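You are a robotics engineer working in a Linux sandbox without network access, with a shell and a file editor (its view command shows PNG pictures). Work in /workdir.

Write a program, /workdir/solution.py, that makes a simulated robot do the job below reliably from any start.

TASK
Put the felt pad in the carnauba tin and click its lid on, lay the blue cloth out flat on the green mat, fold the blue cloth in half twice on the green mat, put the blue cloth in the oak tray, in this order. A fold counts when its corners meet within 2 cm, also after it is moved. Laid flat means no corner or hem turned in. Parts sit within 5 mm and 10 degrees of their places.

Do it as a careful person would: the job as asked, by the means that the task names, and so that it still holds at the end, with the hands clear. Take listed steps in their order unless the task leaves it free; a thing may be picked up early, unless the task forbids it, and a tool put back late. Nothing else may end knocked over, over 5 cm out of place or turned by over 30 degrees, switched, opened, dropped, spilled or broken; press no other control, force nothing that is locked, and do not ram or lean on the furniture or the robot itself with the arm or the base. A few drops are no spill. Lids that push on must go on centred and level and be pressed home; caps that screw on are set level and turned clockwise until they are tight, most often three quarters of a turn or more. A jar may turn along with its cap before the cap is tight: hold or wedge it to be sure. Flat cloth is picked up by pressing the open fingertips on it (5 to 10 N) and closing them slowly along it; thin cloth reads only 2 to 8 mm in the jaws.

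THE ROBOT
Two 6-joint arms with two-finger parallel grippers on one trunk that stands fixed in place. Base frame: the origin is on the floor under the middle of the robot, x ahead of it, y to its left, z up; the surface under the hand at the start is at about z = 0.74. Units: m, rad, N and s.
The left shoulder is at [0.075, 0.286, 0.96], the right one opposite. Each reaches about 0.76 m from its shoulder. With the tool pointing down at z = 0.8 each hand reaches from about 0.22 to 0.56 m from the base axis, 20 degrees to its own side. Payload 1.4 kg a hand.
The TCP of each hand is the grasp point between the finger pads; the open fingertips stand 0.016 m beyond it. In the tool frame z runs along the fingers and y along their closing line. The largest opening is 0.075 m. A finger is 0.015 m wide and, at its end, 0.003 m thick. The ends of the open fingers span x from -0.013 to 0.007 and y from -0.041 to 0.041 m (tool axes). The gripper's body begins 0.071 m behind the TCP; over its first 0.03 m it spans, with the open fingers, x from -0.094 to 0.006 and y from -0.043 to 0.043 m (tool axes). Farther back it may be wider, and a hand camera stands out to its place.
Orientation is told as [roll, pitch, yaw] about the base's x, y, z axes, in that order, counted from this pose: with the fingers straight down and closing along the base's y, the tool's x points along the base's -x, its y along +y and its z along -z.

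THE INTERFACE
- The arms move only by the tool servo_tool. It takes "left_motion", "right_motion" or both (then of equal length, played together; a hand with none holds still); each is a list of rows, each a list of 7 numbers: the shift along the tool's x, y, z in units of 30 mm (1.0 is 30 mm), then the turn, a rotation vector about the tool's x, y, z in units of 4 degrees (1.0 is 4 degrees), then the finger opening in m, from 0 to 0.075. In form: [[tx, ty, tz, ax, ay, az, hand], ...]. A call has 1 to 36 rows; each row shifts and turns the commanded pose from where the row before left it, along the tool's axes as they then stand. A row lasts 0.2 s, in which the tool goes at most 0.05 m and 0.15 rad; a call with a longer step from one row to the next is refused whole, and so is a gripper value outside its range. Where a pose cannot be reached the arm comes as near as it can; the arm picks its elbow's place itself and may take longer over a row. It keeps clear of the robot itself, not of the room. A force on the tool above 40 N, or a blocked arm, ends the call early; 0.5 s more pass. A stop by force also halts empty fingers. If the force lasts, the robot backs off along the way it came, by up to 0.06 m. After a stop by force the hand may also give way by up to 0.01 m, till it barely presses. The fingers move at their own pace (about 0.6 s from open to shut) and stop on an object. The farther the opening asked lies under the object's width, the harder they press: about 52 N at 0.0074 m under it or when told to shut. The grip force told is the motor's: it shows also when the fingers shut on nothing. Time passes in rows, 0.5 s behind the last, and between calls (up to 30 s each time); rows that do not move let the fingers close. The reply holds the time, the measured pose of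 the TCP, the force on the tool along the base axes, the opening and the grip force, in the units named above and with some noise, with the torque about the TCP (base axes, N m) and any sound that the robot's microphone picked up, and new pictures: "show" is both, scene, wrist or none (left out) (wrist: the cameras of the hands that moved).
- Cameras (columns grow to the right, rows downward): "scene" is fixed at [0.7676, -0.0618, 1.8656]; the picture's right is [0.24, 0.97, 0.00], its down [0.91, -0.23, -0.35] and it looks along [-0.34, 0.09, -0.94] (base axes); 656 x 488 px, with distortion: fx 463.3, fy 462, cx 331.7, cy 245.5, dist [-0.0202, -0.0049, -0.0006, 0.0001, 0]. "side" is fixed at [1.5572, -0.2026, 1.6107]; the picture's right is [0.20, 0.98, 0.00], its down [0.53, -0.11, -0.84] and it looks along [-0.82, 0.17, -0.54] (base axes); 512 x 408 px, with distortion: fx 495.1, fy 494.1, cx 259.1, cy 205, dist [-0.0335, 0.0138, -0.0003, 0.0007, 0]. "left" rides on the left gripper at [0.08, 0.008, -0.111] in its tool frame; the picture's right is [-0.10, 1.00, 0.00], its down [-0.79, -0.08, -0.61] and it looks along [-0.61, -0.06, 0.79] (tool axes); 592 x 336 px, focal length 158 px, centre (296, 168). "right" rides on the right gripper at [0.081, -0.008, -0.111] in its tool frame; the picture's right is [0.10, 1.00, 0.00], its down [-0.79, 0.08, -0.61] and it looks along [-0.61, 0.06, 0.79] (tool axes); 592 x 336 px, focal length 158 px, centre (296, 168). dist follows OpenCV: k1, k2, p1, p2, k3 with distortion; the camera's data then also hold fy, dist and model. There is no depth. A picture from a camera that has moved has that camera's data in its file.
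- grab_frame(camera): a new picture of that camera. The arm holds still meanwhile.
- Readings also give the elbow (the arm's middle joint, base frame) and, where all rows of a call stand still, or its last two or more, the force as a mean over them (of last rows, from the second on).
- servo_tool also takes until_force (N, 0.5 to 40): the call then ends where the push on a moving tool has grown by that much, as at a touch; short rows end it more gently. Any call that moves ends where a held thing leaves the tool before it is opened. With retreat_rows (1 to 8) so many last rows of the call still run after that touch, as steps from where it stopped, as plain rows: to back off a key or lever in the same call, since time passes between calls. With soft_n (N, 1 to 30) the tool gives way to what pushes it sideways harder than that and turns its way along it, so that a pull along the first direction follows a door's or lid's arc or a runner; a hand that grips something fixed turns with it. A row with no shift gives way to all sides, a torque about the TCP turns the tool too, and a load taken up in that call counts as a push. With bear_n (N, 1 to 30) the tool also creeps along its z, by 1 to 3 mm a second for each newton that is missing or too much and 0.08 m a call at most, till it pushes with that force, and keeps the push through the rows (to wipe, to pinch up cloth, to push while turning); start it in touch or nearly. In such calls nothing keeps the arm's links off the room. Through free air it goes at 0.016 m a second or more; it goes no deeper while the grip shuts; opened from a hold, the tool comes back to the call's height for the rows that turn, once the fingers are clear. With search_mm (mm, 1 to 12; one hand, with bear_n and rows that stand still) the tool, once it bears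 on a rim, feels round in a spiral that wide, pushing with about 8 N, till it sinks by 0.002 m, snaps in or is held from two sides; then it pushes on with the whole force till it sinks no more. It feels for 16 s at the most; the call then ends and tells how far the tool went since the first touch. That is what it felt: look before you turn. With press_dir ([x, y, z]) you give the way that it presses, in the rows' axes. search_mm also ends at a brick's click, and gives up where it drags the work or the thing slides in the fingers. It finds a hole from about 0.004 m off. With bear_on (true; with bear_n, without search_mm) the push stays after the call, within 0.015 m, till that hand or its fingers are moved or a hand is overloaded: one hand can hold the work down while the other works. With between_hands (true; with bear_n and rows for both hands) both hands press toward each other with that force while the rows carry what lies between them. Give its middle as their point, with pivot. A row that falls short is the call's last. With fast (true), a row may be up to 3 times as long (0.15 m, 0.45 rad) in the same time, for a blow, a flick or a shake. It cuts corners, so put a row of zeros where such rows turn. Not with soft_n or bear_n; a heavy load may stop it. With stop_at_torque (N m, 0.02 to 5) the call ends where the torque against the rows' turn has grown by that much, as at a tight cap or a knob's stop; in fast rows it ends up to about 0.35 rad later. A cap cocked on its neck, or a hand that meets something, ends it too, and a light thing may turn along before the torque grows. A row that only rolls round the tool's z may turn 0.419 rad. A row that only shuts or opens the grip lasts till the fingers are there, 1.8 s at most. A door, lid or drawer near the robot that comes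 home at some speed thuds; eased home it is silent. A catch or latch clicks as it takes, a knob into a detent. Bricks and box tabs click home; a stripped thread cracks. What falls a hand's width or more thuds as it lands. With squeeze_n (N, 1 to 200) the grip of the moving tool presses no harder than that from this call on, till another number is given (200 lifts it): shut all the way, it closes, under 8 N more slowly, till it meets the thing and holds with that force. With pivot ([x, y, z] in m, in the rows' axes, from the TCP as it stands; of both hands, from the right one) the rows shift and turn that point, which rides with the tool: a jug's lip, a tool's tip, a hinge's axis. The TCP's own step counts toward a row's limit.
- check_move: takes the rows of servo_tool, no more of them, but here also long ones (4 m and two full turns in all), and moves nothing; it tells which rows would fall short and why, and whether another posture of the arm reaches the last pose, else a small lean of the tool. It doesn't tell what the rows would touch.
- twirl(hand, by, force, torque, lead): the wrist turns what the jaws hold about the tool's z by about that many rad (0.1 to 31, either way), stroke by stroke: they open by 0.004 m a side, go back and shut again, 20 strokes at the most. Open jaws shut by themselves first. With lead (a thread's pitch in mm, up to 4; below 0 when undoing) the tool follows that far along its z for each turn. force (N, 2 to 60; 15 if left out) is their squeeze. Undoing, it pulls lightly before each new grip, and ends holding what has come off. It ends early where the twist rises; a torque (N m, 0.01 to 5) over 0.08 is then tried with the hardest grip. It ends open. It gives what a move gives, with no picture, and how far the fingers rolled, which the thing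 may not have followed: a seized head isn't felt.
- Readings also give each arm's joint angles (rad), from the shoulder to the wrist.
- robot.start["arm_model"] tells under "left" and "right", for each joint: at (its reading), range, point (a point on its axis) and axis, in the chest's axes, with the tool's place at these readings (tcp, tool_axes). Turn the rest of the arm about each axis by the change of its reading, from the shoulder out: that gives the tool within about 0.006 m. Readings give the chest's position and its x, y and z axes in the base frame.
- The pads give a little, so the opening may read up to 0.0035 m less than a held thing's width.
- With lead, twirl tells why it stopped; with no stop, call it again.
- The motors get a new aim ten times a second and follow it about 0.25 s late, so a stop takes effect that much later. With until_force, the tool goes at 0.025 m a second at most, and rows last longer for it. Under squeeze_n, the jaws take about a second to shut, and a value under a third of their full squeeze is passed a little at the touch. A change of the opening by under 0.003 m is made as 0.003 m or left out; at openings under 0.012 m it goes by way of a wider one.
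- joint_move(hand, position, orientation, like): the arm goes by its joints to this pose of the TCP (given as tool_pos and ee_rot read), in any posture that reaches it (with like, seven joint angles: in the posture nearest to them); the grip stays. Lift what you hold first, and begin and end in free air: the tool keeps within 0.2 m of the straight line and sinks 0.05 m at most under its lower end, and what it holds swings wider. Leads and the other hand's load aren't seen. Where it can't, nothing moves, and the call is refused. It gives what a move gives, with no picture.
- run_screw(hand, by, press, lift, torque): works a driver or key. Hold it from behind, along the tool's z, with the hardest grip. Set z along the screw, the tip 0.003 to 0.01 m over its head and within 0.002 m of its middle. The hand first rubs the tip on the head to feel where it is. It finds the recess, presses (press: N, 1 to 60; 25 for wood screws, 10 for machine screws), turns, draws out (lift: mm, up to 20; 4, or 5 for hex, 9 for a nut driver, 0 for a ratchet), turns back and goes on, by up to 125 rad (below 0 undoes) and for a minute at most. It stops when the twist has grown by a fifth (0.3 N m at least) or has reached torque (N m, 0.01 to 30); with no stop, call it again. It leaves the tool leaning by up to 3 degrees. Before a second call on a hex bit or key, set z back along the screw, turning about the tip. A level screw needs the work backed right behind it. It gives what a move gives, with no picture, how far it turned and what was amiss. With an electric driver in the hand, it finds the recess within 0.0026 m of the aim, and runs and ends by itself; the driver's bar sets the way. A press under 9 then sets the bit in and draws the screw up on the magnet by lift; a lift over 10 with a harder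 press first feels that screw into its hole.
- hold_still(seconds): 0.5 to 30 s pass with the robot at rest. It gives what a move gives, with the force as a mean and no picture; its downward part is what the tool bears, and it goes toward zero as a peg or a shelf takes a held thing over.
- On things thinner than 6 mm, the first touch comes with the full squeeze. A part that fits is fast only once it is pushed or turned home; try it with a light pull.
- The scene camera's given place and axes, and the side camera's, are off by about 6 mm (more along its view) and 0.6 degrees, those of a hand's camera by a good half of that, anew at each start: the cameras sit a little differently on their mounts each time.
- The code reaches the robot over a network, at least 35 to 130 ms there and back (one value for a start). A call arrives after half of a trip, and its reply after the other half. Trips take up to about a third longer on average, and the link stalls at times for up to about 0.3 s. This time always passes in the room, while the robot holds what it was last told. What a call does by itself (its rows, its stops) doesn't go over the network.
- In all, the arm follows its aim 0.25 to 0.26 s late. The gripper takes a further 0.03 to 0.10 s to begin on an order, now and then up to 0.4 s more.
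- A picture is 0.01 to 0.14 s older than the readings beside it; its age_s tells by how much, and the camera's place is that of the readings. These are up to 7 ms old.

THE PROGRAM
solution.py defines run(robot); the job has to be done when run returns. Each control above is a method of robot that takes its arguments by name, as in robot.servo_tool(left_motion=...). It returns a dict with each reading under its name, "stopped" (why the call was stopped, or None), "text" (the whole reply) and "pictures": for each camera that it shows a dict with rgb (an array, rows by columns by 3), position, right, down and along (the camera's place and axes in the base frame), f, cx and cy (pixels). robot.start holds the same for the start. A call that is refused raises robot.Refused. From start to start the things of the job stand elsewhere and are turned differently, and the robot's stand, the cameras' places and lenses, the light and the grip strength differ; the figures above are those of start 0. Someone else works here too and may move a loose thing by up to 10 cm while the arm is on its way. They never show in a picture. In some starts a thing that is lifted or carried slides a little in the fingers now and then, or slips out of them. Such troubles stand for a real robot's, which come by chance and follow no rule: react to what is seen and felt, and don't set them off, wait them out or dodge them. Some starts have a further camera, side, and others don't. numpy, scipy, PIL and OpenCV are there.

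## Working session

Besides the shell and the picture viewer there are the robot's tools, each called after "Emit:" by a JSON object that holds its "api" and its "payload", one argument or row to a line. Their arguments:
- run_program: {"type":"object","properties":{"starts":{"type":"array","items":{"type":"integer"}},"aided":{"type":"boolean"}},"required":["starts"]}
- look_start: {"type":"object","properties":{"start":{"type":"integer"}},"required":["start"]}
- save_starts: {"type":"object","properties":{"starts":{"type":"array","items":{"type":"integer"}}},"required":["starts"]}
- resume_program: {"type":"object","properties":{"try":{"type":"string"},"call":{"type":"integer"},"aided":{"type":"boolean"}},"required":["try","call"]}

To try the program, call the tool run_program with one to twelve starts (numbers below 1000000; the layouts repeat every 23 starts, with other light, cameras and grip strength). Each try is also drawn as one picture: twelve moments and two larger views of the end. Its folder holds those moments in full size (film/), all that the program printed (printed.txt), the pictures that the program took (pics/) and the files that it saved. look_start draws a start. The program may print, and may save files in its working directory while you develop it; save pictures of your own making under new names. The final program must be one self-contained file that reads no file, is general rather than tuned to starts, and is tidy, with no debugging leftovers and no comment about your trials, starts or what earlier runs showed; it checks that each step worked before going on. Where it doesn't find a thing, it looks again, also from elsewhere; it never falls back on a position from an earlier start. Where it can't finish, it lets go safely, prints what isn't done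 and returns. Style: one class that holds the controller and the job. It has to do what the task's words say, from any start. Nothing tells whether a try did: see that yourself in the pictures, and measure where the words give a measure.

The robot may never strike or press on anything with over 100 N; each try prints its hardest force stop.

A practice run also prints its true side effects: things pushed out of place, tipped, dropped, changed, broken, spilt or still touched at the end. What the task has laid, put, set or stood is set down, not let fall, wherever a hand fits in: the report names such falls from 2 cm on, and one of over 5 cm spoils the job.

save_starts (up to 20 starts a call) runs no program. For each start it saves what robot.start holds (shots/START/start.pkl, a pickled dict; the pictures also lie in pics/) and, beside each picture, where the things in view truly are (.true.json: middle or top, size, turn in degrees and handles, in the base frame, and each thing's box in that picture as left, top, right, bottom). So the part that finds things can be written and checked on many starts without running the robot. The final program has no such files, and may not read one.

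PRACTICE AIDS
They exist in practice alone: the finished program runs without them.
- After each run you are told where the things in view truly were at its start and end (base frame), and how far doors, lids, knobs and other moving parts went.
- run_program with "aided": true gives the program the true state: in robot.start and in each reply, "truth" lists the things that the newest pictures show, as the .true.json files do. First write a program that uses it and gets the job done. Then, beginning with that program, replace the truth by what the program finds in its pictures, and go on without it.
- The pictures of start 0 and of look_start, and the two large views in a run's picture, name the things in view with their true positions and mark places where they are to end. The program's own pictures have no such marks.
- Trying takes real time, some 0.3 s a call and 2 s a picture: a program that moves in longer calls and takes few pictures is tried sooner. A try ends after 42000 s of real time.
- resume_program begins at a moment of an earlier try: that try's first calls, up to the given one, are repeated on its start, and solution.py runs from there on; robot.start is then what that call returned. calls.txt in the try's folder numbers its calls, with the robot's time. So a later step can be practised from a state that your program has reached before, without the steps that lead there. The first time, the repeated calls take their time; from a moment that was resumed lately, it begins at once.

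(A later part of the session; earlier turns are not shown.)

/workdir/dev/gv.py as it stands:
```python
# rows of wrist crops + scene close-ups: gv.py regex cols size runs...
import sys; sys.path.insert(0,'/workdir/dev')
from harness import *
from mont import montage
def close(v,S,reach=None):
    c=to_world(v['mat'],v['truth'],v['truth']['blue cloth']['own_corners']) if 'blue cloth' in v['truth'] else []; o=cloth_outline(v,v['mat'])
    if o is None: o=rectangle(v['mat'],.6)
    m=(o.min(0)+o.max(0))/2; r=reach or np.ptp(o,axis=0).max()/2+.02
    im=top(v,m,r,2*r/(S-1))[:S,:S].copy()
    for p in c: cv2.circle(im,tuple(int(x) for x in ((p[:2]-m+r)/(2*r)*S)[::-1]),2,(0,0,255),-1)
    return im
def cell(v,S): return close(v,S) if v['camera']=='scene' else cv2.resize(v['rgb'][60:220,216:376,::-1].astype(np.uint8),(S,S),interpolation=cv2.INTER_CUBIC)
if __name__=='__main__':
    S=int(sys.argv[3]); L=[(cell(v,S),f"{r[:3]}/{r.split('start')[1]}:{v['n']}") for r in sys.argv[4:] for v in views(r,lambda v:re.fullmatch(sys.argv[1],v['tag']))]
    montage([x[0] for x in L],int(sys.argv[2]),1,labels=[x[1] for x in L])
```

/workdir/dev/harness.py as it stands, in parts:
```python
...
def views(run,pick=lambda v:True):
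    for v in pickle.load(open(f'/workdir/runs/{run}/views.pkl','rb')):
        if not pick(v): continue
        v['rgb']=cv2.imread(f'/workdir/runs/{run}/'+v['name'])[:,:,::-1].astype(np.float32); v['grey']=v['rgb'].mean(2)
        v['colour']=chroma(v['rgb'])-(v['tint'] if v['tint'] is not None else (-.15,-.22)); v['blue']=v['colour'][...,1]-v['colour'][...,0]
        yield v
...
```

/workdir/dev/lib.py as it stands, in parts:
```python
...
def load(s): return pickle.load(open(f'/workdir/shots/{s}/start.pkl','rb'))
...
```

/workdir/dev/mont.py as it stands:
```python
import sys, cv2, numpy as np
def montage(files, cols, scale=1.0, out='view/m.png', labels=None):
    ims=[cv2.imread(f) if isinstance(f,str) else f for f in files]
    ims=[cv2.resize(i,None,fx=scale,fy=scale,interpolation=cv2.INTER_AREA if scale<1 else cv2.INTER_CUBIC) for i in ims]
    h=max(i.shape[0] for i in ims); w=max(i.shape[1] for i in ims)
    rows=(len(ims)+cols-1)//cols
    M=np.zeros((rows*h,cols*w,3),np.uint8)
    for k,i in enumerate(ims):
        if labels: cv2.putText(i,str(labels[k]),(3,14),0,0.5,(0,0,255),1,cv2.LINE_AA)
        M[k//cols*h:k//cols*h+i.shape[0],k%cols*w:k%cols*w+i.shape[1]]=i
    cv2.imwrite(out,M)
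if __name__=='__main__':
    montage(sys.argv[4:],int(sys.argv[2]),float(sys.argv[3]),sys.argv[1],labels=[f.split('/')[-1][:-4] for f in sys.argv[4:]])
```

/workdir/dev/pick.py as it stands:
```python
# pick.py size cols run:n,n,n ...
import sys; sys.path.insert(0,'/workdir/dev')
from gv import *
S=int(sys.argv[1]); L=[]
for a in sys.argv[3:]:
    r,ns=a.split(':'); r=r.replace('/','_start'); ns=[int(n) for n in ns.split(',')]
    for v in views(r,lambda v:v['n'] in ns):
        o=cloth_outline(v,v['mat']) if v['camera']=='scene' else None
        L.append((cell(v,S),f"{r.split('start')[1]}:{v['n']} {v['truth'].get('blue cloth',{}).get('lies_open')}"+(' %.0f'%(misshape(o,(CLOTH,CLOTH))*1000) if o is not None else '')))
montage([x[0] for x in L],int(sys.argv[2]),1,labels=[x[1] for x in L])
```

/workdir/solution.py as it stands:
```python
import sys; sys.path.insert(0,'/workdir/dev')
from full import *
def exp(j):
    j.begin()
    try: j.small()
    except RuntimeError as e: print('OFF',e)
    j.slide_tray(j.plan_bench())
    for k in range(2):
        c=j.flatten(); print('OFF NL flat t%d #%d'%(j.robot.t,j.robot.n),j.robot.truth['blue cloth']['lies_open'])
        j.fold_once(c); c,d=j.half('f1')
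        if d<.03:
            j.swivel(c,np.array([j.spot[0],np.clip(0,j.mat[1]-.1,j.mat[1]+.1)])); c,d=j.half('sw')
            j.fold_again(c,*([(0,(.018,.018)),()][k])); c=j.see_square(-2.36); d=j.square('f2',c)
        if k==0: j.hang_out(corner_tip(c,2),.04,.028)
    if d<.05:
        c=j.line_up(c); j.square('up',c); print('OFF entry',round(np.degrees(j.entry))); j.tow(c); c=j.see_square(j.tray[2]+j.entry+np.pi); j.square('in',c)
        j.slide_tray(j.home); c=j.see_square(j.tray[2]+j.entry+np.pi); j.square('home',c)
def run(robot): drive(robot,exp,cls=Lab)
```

```bash
cd /workdir; for n in 018 019 020 021 022 023 024 025 026 027 028 029 030 031 032 033; do d=$(ls -d runs/${n}_* | head -1); echo "== $d"; grep -v "^import\|^from\|^def run" $d/solution.py | cut -c1-260 | head -12; done 2>/dev/null | head -150; cat dev/fold1.py | head -60
```

```text
== runs/018_start7
V=[dict(),dict(turnto=-1.9),dict(rel=-.785,side=.008),dict(rel=1.57,inset=.022)]
def exp(j):
    n=int(re.search(r'runs/(\d+)',os.getcwd()).group(1))-18; return str(V[n])+fold1(j,**V[n])
== runs/019_start7
V=[dict(),dict(turnto=-1.9),dict(rel=-.785,side=.008),dict(rel=1.57,inset=.022)]
def exp(j):
    n=int(re.search(r'runs/(\d+)',os.getcwd()).group(1))-18; return str(V[n])+fold1(j,**V[n])
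== runs/020_start7
V=[dict(),dict(turnto=-1.9),dict(rel=-.785,side=.008),dict(rel=1.57,inset=.022)]
def exp(j):
    n=int(re.search(r'runs/(\d+)',os.getcwd()).group(1))-18; return str(V[n])+fold1(j,**V[n])
== runs/021_start7
V=[dict(),dict(turnto=-1.9),dict(rel=-.785,side=.008),dict(rel=1.57,inset=.022)]
def exp(j):
    n=int(re.search(r'runs/(\d+)',os.getcwd()).group(1))-18; return str(V[n])+fold1(j,**V[n])
== runs/022_start7
def exp(j):
    c,_=four_corners(cloth_outline(j.look('scene','pre'),j.mat))
    mid1(j,c); c,a=rep(j,'f1'); mid2(j,c); c,b=rep(j,'f2'); return a+b
== runs/023_start7
def exp(j):
    c,_=four_corners(cloth_outline(j.look('scene','pre'),j.mat))
    j.halve(halving_line(c,0),np.array([j.spot[0],min(j.mat[1]+.04,-.02)]),np.radians(30),.1); c,a=rep(j,'f1')
    j.halve(halving_line(c,int(length(c[1]-c[0])<length(c[2]-c[1]))),j.spot-[.04,0],np.pi/2,.35); c,b=rep(j,'f2')
    j.stow(Tip(c[3],1.57,unit(c[1]-c[3]))); c,d=rep(j,'tray')
    return a+b+d+str(into_frame(j.tray,c).round(3).tolist())
== runs/024_start7
n=int(re.search(r'runs/(\d+)',os.getcwd()).group(1))-24
def exp(j):
    c,_=four_corners(cloth_outline(j.look('scene','pre'),j.mat))
    if n%2==0: topple(j,halving_line(c,0))
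    else: a=np.radians(30); sfold(j,{'left':ctip(c,3),'right':ctip(c,0)},np.array([j.spot[0]+.01,min(j.mat[1]+.04,-.02)])-.08*heading(a-np.pi/2),a)
    return rep(j,'f1')[1]
== runs/025_start7
n=int(re.search(r'runs/(\d+)',os.getcwd()).group(1))-24
def exp(j):
    c,_=four_corners(cloth_outline(j.look('scene','pre'),j.mat))
    if n%2==0: topple(j,halving_line(c,0))
    else: a=np.radians(30); sfold(j,{'left':ctip(c,3),'right':ctip(c,0)},np.array([j.spot[0]+.01,min(j.mat[1]+.04,-.02)])-.08*heading(a-np.pi/2),a)
    return rep(j,'f1')[1]
== runs/026_start0
n=int(re.search(r'runs/(\d+)',os.getcwd()).group(1))-24
def exp(j):
    c,_=four_corners(cloth_outline(j.look('scene','pre'),j.mat))
    if n%2==0: topple(j,halving_line(c,0))
    else: a=np.radians(30); sfold(j,{'left':ctip(c,3),'right':ctip(c,0)},np.array([j.spot[0]+.01,min(j.mat[1]+.04,-.02)])-.08*heading(a-np.pi/2),a)
    return rep(j,'f1')[1]
== runs/027_start0
n=int(re.search(r'runs/(\d+)',os.getcwd()).group(1))-24
def exp(j):
    c,_=four_corners(cloth_outline(j.look('scene','pre'),j.mat))
    if n%2==0: topple(j,halving_line(c,0))
    else: a=np.radians(30); sfold(j,{'left':ctip(c,3),'right':ctip(c,0)},np.array([j.spot[0]+.01,min(j.mat[1]+.04,-.02)])-.08*heading(a-np.pi/2),a)
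    return rep(j,'f1')[1]
== runs/028_start7
k=int(os.path.basename(os.getcwd())[:3])-28
P=[((.013,.045,5),(.02,.056)),((.02,.054,8),(.028,.072)),((.025,.04,3),(.015,.046))][k]
def exp(j):
    c,_=four_corners(cloth_outline(j.look('scene','pre'),j.mat))
    j.halve(halving_line(c,int(length(c[1]-c[0])<length(c[2]-c[1]))),j.spot-[.02,0],np.pi/2,.5,*P[0]); c,b=rep(j,'f2')
    j.stow(ctip(c,1),*P[1]); c,d=rep(j,'tray')
    return b+d
== runs/029_start7
seen=set()
def chk(j,goals):
    if any(g is None for g in goals.values()): return 'n'
    ways={}
    for h,g in goals.items():
        js=np.linspace(arm_joints(h,j.aim[h]),arm_joints(h,j.as_read(h,g)),4); P=[j.aim[h]]+[arm_pose(h,q) for q in js[1:]]
        ways[h+'_motion']=[row_between(a,b,.045) for a,b in zip(P,P[1:])]
    t=j.robot.check_move(**ways)['text']; k='.' if 'every row' in t else 'A' if 'other arm' in t else 'B' if 'body' in t else 'x'
    if k not in seen: seen.add(k); print('TEXT',t[:400])
    return k
def exp(j):
    out=''
== runs/030_start7
seen=set()
def chk(j,goals):
    if any(g is None for g in goals.values()): return 'n'
    ways={}
    for h,g in goals.items():
        js=np.linspace(arm_joints(h,j.aim[h]),arm_joints(h,j.as_read(h,g)),4); P=[j.aim[h]]+[arm_pose(h,q) for q in js[1:]]
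        ways[h+'_motion']=[row_between(a,b,.045) for a,b in zip(P,P[1:])]
    t=j.robot.check_move(**ways)['text']; k='.' if 'every row' in t else 'A' if 'other arm' in t else 'B' if 'body' in t else 'x'
    if k not in seen: seen.add(k); print('TEXT',t[:400])
    return k
def exp(j):
    out=''
== runs/031_start7
k=int(os.path.basename(os.getcwd())[:3])-31
P=[((.013,.045,5),(.02,.056)),((.018,.054,8),(.028,.072))][k]
def exp(j):
    c,_=four_corners(cloth_outline(j.look('scene','pre'),j.mat))
    j.halve(halving_line(c,False),np.array([j.spot[0],min(j.mat[1]+.095,.04)]),np.radians(166),.1); c,a=rep(j,'f1')
    j.halve(halving_line(c,True),np.array([max(.39,j.mat[0]-.11),j.spot[1]+.04]),np.pi/2,.5,*P[0]); c,b=rep(j,'f2')
    j.stow(ctip(c,2),*P[1]); c,d=rep(j,'tray')
    return a+b+d
== runs/032_start0
k=int(os.path.basename(os.getcwd())[:3])-31
P=[((.013,.045,5),(.02,.056)),((.018,.054,8),(.028,.072))][k]
def exp(j):
    c,_=four_corners(cloth_outline(j.look('scene','pre'),j.mat))
    j.halve(halving_line(c,False),np.array([j.spot[0],min(j.mat[1]+.095,.04)]),np.radians(166),.1); c,a=rep(j,'f1')
    j.halve(halving_line(c,True),np.array([max(.39,j.mat[0]-.11),j.spot[1]+.04]),np.pi/2,.5,*P[0]); c,b=rep(j,'f2')
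    j.stow(ctip(c,2),*P[1]); c,d=rep(j,'tray')
    return a+b+d
== runs/033_start7
def exp(j):
    c,_=four_corners(cloth_outline(j.look('scene','pre'),j.mat)); u=unit(c[2]-c[3]); n=unit(c[3]+c[2]-c[0]-c[1]); out=str(j.corners().round(3).tolist())+'\n'
    out+=drag(j,'left',c[3]+.025*(u-n),.012*n,3)
    out+=drag(j,'left',c[2]-.025*(u+n),.012*u,6)
    for at,ins,op,F in ((0,.018,.034,10),(-.108,.018,.034,5),(.108,.018,.028,10),(-.054,.008,.04,10),(.054,.027,.04,10),(0,.013,.04,15),(-.108,.018,.034,15)):
        p=(c[2]+c[3])/2+at*u; j.pinch({'left':Tip(p,3.14,-n,bearing(-n))},ins,op,.45,F); w=j.width('left')
        g=j.aimed('left'); j.go('left',shifted(g,.02*UP)); j.look('left','p%d_%d_%d'%(ins*1000,op*1000,F)); out+=f'{ins} {op} {F}: {w} {j.width("left")}\n'; j.go('left',shifted(g,-.016*UP)); j.let_go('left')
    return out
from harness import *
def ordered(j):
    c=j.corners(); return np.argsort((bearing(c[:,:2]-c[:,:2].mean(0))))
def fold1(j,rel=0.,turnto=None,inset=.02,opening=.038,off=(.014,.022),zend=.008,brush=0,arc=.105,side=0):
    j.look('scene','pre'); k=ordered(j); c=j.corners()[k][:,:2]
    ex=unit(c[1]+c[2]-c[0]-c[3]); ey=heading(bearing(ex)+np.pi/2); src={'left':c[3],'right':c[0]}; dst={'left':c[2],'right':c[1]}
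    tips={}
    for h,s in SIDE.items():
        inw=heading(bearing(ex)+s*(-.785+rel)); p=src[h]+inset*unit(ex-s*ey)+side*unit(ex+s*ey); tips[h]=Tip(0,p-inset*inw,1.57,inw)
    ok=j.pinch(tips,inset,opening); print('PINCH',ok,[j.width(h) for h in SIDE])
    picks={h:j.tip(h)[:2] for h in SIDE}; drops={h:dst[h]-off[0]*ex-s*off[1]*ey for h,s in SIDE.items()}
    yaws={h:yaw_of(j.aim[h]) if turnto is None else s*turnto for h,s in SIDE.items()}
    way=[({h:drops[h]+(1-part)*ex*((picks[h]-drops[h])@ex) for h in SIDE},z) for part,z in((.25,arc*.85),(.55,arc),(.85,arc*.6),(1.,.02),(1,zend))]
    j.carry(way,yaws,.12); j.snap('folded','left','right','side')
    j.sweep(dict.fromkeys(SIDE),opening=opening)
    if brush: j.sweep({h:shifted(j.aimed(h),at_height(brush*unit(ex+s*ey),0)) for h,s in SIDE.items()},speed=.06)
    j.sweep(raised({h:j.aimed(h) for h in SIDE},.05)); j.snap('free','left','right'); j.see_cloth(); c2=j.corners()[k]
    return f'top-bottom L{((c2[3]-c2[2])*1000).round()} R{((c2[0]-c2[1])*1000).round()} bottom moved {((c2[[2,1],:2]-c[[2,1]])*1000).round().tolist()}'
def rep(j,tag):
    o=j.see_cloth(); c,st=four_corners(o); t=j.corners(); D=length(t[:,None]-t)[np.triu_indices(4,1)]
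    s=f'{tag}: sides {(length(c-np.roll(c,1,0))*1000).round()} stray {st*1000:.0f} d {np.sort(D*1000).round()} '; print('REP',s); return c,s
def mid1(j,c,inset=.015,trail=1):
    l,r=(c[2]+c[3])/2,(c[0]+c[1])/2; u=unit(l-r); mid=(l+r)/2
    ok=j.pinch({'left':Tip(0,l,3.14,-u),'right':Tip(0,r,3.14,u)},inset,.045); print('PINCH',ok,[j.width(h) for h in SIDE])
    gap=length(l-r)-2*inset-.004; Y={'left':-1.57,'right':1.57}; t=np.array([trail,0]); end=mid-.13*t
    j.carry([(abreast(mid,gap),.2),(abreast(end+.22*t,gap),.2)],Y,.15); j.snap('hang','side','left')
    j.carry([(abreast(end+.2*t,gap),.15),(abreast(end+.08*t,gap),.03),(abreast(end,gap),.005)],Y,.12); j.snap('laid','left')
    j.let_go(*SIDE)
def mid2(j,c,h='right'):
    mid=c.mean(0); ex=unit(c[1]+c[2]-c[0]-c[3]); t=heading(bearing(ex)+np.pi/2)
    ok=j.pinch({h:Tip(0,mid,3.14,ex)},0,.05); print('PINCH',ok,j.width(h)); Y={h:yaw_of(j.aim[h])}; end=mid-.1*t
    j.carry([({h:mid},.2),({h:end+.22*t},.2)],Y,.15); j.snap('hang2','side')
    j.carry([({h:end+.2*t},.15),({h:end+.08*t},.03),({h:end},.005)],Y,.12); j.let_go(h)
def rep(j,tag):
    o=j.see_cloth(); c,st=four_corners(o); t=j.corners(); D=length(t[:,None]-t)
    pr=[((t[a]-t[b])*1000).round().astype(int).tolist() for a in range(4) for b in range(a) if D[a,b]<.1]
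    s=f'{tag}: sides {(length(c-np.roll(c,1,0))*1000).round()} stray {st*1000:.0f} {pr if len(pr)<3 else ((t-at_height(t.mean(0),TABLE))*1000).round().astype(int).tolist()} max {max([length(p) for p in pr]+[0]):.0f} '; print('REP',s); return c,s
def topple(j,tips,lean=.1,peak=.155,sgn=1,drag=.02):
    ok=j.pinch(tips,.013,.045,lean); print('WIDTHS',ok,[j.width(h) for h in SIDE])
    m,a,g=j.span(); t=sgn*heading(a-np.pi/2)
    j.carry([j.lined_up(m+u*t,a,g-.003,h) for u,h in((.03,peak-.03),(.03,peak),(0,peak-.005),(-.07,peak*.6),(-.125-drag,.005))],.1,lean); j.snap('laid','left'); j.let_go(*SIDE)
def sfold(j,tips,hem,angle,lean=.1,inset=.02,opening=.038,slack=.025,L=.298,fast=False):
    ok=j.pinch(tips,inset,opening,lean); print('WIDTHS',ok,[j.width(h) for h in SIDE]); j.snap('pinched','left','right')
    t=heading(angle-np.pi/2); g=j.span()[2]-slack
    j.hoist(hem-.04*t,angle,g,L+.02,lean); j.snap('hang','side')
    j.carry([j.lined_up(hem+u*t,angle,g,h) for u,h in((-.02,L-.02),(.215,.14),(.21,.09),(.11,.08))],.12,lean); j.snap('half','left','right')
    c=j.corners(); k=np.argsort(c[:,2]); lo=sorted(c[k[:2],:2],key=lambda p:-p@heading(angle)); m=(lo[0]+lo[1])/2; a=bearing(lo[0]-lo[1]); t=heading(a-np.pi/2)
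    print('BOTTOM',m-hem,np.degrees(a-angle),length(lo[0]-lo[1]),g)
    j.carry([j.lined_up(m+u*t,a,g,h) for u,h in((.05,.04),(.018,.008))],.1,lean); j.snap('laid','left','right'); j.let_go(*SIDE)
def ctip(c,i): return Tip(c[i],1.57,unit(unit(c[i-1]-c[i])+unit(c[(i+1)%4]-c[i])))
def drag(j,h,p,shift,force=3,opening=0.,yaw=None):
    g=j.reaching(h,at_height(p,TABLE+.004),.1,yaw); j.travel({h:shifted(g,.03*UP)},opening=opening,height=TABLE+.05); j.settle({h:shifted(g,.02*UP)},within=.003,tries=1)
    j.look(h,'pre'); c0=j.corners()
    j.go(h,g,pushing(h,g,-force*UP),rows=2); t0=j.tip(h); e=shifted(g,at_height(shift,0)); j.go(h,pushing(h,e,-force*UP+force*at_height(unit(np.array(shift)),0)),rows=4); t1=j.tip(h)
    j.go(h,placed(g,t1),placed(g,t1+.03*UP),rows=2); j.look(h,'drag'); d=((j.corners()-c0)*1000).round().astype(int).tolist()
    s=f'drag F{force} hand {((t1-t0)*1000).round()} corners {d}\n'; print(s); return s
def tray(j):
    w=j.w(j.robot.truth['oak tray floor']['top']); j.tray=np.r_[w[:2],bearing(j.true('oak tray')-w)]; return j.tray
def prep(j):
    j.calibrate(); j.spot=np.clip([.44,0],j.mat[:2]-.035,j.mat[:2]+.03)
```

```bash
cd /workdir; python3 dev/pick.py 380 4 066/0:147,163,250,266 066/11:135,151,272,287 066/12:252,267,453,482; python3 -c "import mujoco" 2>&1 | tail -1
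```

```text
(no output)
```

View /workdir/view/m.png

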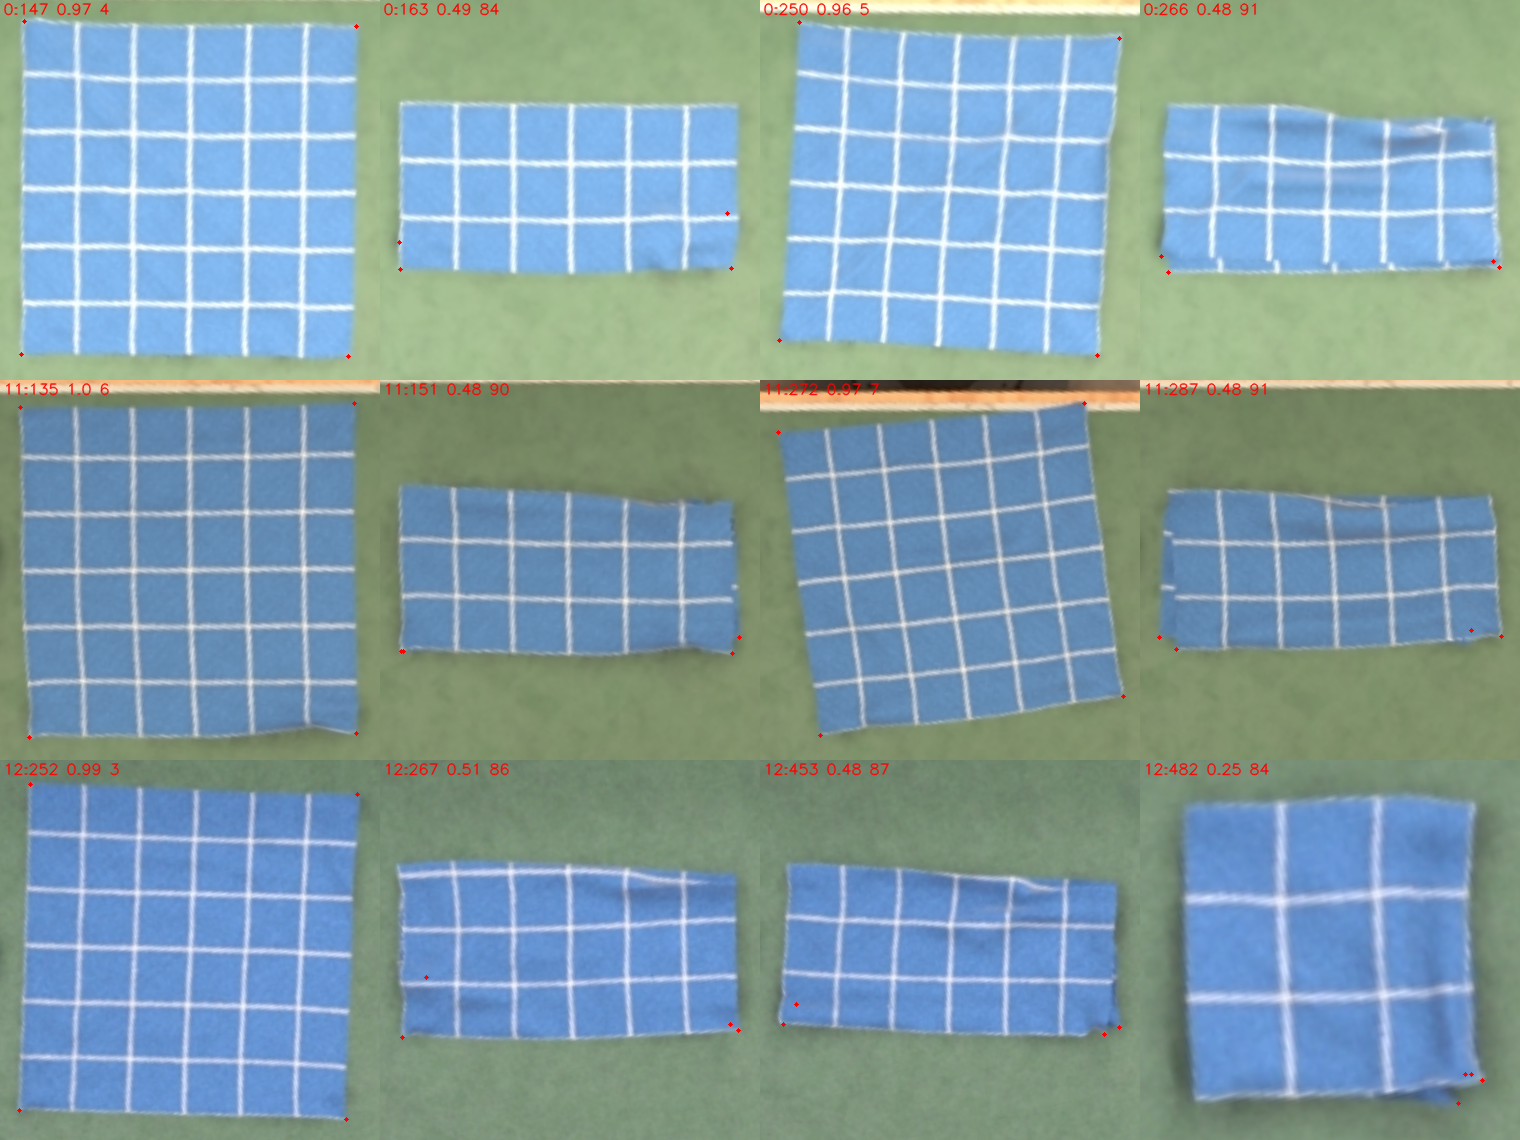

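```bash
cd /workdir; python3 -c "import mujoco; print('ok', mujoco.__version__)"; cat dev/gv.py; cat dev/f1v.py; grep -n "" runs/066_start0/log.txt | sed -n '165,200p' | cut -c1-220
```

```text
ok 3.10.0
# rows of wrist crops + scene close-ups: gv.py regex cols size runs...
import sys; sys.path.insert(0,'/workdir/dev')
from harness import *
from mont import montage
def close(v,S,reach=None):
    c=to_world(v['mat'],v['truth'],v['truth']['blue cloth']['own_corners']) if 'blue cloth' in v['truth'] else []; o=cloth_outline(v,v['mat'])
    if o is None: o=rectangle(v['mat'],.6)
    m=(o.min(0)+o.max(0))/2; r=reach or np.ptp(o,axis=0).max()/2+.02
    im=top(v,m,r,2*r/(S-1))[:S,:S].copy()
    for p in c: cv2.circle(im,tuple(int(x) for x in ((p[:2]-m+r)/(2*r)*S)[::-1]),2,(0,0,255),-1)
    return im
def cell(v,S): return close(v,S) if v['camera']=='scene' else cv2.resize(v['rgb'][60:220,216:376,::-1].astype(np.uint8),(S,S),interpolation=cv2.INTER_CUBIC)
if __name__=='__main__':
    S=int(sys.argv[3]); L=[(cell(v,S),f"{r[:3]}/{r.split('start')[1]}:{v['n']}") for r in sys.argv[4:] for v in views(r,lambda v:re.fullmatch(sys.argv[1],v['tag']))]
    montage([x[0] for x in L],int(sys.argv[2]),1,labels=[x[1] for x in L])
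import sys; sys.path.insert(0,'/workdir/dev')
from gv import *
L=[]; key=sys.argv[1]
for r in sys.argv[3:]:
    V=pickle.load(open(f'runs/{r}/views.pkl','rb'))
    for i,v in enumerate(V):
        if v['tag']==key:
            k=max(k for k in range(i) if V[k]['camera']=='scene'); ns=[x['n'] for x in V[k:i+1] ]
            if len(ns)>6: ns.pop(1)
            L+=[(cell(x,int(sys.argv[2])),f"{r.split('start')[1]}:{x['n']}") for x in views(r,lambda x:x['n'] in ns)]
montage([x[0] for x in L],12 if key=="f2" else 10,1,labels=[x[1] for x in L])
165:#191 t360+5.8 hover l[0.412 0.386 0.791] F[1 0 1] w37.9 g0 r[0.336 0.072 0.794] F[0 0 1] w37.9 g0 
166:#192 t361+0.8 sweep l[0.414 0.385 0.76 ] F[-1  0  0] w37.9 g0 r[0.336 0.073 0.761] F[-2 -1  1] w37.9 g0 
167:#193 t362+1.0 settle l[0.408 0.384 0.755] F[1 0 0] w37.9 g0 r[0.337 0.074 0.758] F[1 0 0] w37.9 g0 
168:#194 t363+1.0 settle r[0.336 0.072 0.755] F[-2 -3  1] w37.9 g0 
169:#195 t364+1.4 sweep l[0.41  0.385 0.745] F[0 0 6] w37.9 g0 r[0.334 0.073 0.74 ] F[0 0 3] w37.9 g0 
170:#196 t372+7.6 sweep l[0.409 0.387 0.746] F[-1  1  7] w7.5 g16 r[0.336 0.072 0.74 ] F[ 0 -1  5] w2.7 g52 
171:#197 t374+1.9 sweep l[0.407 0.384 0.755] F[0 0 0] w3.2 g52 r[0.335 0.07  0.754] F[-1  0  0] w2.7 g52 
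172:#198 t378+4.5 sweep l[0.655 0.229 1.073] F[-1  0  0] w3.0 g52 r[ 0.652 -0.057  1.071] F[-2 -2 -1] w2.5 g52 
173:#199 t379+1.0 sweep l[0.656 0.241 1.072] F[-1  0  0] w3.0 g52 r[ 0.653 -0.071  1.061] F[2 0 1] w2.5 g52 
174:#200 t380+1.0 sweep l[0.655 0.255 1.072] F[ 2 -1  1] w3.0 g52 r[ 0.654 -0.085  1.064] F[3 1 0] w2.5 g52 
175:#201 t381+1.0 sweep l[0.656 0.27  1.071] F[-2  0 -2] w3.0 g52 r[ 0.653 -0.1    1.064] F[1 1 1] w2.5 g52 
176:#202 t382+1.0 sweep l[0.656 0.281 1.072] F[-2 -1 -1] w3.0 g52 r[ 0.654 -0.112  1.064] F[1 0 1] w2.5 g52 
177:#203 t383+1.0 sweep l[0.655 0.288 1.072] F[-2 -1 -1] w3.0 g52 r[ 0.652 -0.121  1.064] F[3 2 1] w2.5 g52 
178:#204 t390+6.8 sweep l[0.313 0.279 0.751] F[2 0 6] w3.0 g52 r[ 0.3   -0.113  0.745] F[1 0 0] w2.5 g52 
179:#205 t391+1.0 sweep l[0.302 0.282 0.748] F[-1  0  1] w37.9 g0 r[ 0.294 -0.12   0.744] F[-1 -1  0] w38.5 g0 
180:#206 t392+1.2 sweep l[0.291 0.281 0.794] F[ 0  0 -1] w37.9 g0 r[ 0.291 -0.122  0.791] F[0 0 0] w38.5 g0 
181:#207 t398+5.4 park l[0.181 0.547 0.979] F[-1 -1  0] w74.5 g0 r[ 0.182 -0.551  0.979] F[1 1 0] w74.5 g0 
182:LAY 0.125 -1.0 False
183:#210 t403+5.1 hover l[0.459 0.104 0.794] F[ 2 -2  0] w38.5 g0 r[ 0.298 -0.103  0.791] F[-1 -1  0] w38.5 g0 
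184:#211 t403+0.8 sweep l[0.459 0.105 0.762] F[ 2 -1  0] w38.5 g0 r[ 0.298 -0.105  0.759] F[0 0 0] w38.5 g0 
185:#212 t404+1.0 settle l[0.454 0.107 0.754] F[0 1 0] w38.5 g0 r[ 0.297 -0.105  0.756] F[ 0 -2  0] w38.5 g0 
186:#213 t405+1.0 settle l[0.454 0.108 0.754] F[2 0 0] w38.5 g0 
187:#214 t407+1.9 sweep l[0.456 0.106 0.742] F[0 0 5] w37.6 g0 r[ 0.298 -0.104  0.741] F[1 1 8] w38.4 g0 
188:#215 t410+3.0 sweep l[0.456 0.106 0.742] F[1 0 6] w1.5 g52 r[ 0.297 -0.103  0.741] F[0 0 6] w2.7 g50 
189:#216 t412+1.5 sweep l[0.455 0.107 0.754] F[ 0  0 -1] w1.5 g52 r[ 0.296 -0.105  0.756] F[-1  0 -2] w2.7 g51 
190:#217 t416+4.4 sweep l[0.254 0.196 1.072] F[0 0 0] w1.5 g52 r[ 0.25  -0.032  1.071] F[ 0 -1 -2] w2.7 g50 
191:#218 t417+1.0 sweep l[0.253 0.21  1.073] F[ 0  0 -2] w1.5 g52 r[ 0.249 -0.045  1.071] F[1 1 1] w2.7 g51 
192:#219 t418+1.0 sweep l[0.254 0.219 1.074] F[ 0 -2  1] w1.5 g52 r[ 0.25  -0.051  1.072] F[0 2 0] w2.7 g51 
193:#220 t424+5.7 sweep l[0.588 0.213 0.747] F[-1  0  1] w1.3 g52 r[ 0.584 -0.048  0.745] F[-3 -1  0] w2.7 g51 
194:#221 t425+1.0 sweep l[0.589 0.213 0.746] F[-3 -1  2] w38.4 g0 r[ 0.591 -0.044  0.748] F[0 1 0] w37.6 g0 
195:#222 t426+1.3 sweep l[0.579 0.213 0.789] F[-4  1  0] w38.4 g0 r[ 0.577 -0.054  0.788] F[-1  0  0] w37.6 g0 
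196:#223 t432+6.0 park l[0.18  0.549 0.979] F[0 1 1] w74.8 g0 r[ 0.182 -0.552  0.98 ] F[ 0 -1  0] w74.5 g0 
197:LAY 0.035 1.0 True
198:#226 t437+5.1 hover l[0.325 0.246 0.794] F[-1  1  0] w37.9 g0 r[ 0.345 -0.038  0.794] F[-1 -1  1] w37.5 g0 
199:#227 t438+0.8 sweep l[0.324 0.246 0.761] F[0 0 0] w37.9 g0 r[ 0.345 -0.038  0.761] F[-1  0  1] w37.5 g0 
200:#228 t439+1.0 settle l[0.321 0.245 0.756] F[ 0 -1  0] w37.9 g0 r[ 0.344 -0.038  0.756] F[-1  0  0] w37.5 g0 
```

```bash
cd /workdir; python3 dev/gv.py 'over|one|two' 5 300 066_start2 066_start12; python3 - <<'E'
import pickle
for r in('066_start2','066_start12','066_start0','066_start1'):
    print(r,[(v['n'],v['camera'][0],v['tag']) for v in pickle.load(open(f'/workdir/runs/{r}/views.pkl','rb')) if v['tag'] in('over','one','two','hang')])
E
```

```text
066_start2 [(187, 'l', 'two'), (188, 'r', 'two'), (190, 'l', 'hang'), (206, 'l', 'over'), (211, 'l', 'two'), (212, 'r', 'two'), (214, 'l', 'hang'), (330, 'l', 'two'), (331, 'r', 'two'), (333, 'l', 'hang'), (350, 'l', 'over'), (354, 'l', 'one'), (358, 'l', 'two'), (359, 'r', 'two'), (361, 'l', 'hang')]
066_start12 [(259, 'l', 'two'), (260, 'r', 'two'), (262, 'l', 'hang'), (445, 'l', 'two'), (446, 'r', 'two'), (448, 'l', 'hang'), (465, 'l', 'over'), (469, 'l', 'one'), (474, 'l', 'two'), (475, 'r', 'two'), (477, 'l', 'hang')]
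066_start0 [(155, 'l', 'two'), (156, 'r', 'two'), (158, 'l', 'hang'), (258, 'l', 'two'), (259, 'r', 'two'), (261, 'l', 'hang'), (278, 'l', 'over'), (282, 'l', 'one'), (286, 'l', 'two'), (287, 'r', 'two'), (289, 'l', 'hang')]
066_start1 [(260, 'l', 'two'), (261, 'r', 'two'), (263, 'l', 'hang'), (279, 'l', 'over'), (284, 'l', 'two'), (285, 'r', 'two'), (287, 'l', 'hang'), (385, 'l', 'two'), (386, 'r', 'two'), (388, 'l', 'hang'), (404, 'l', 'over'), (408, 'l', 'one'), (412, 'l', 'two'), (413, 'r', 'two'), (415, 'l', 'hang')]
```

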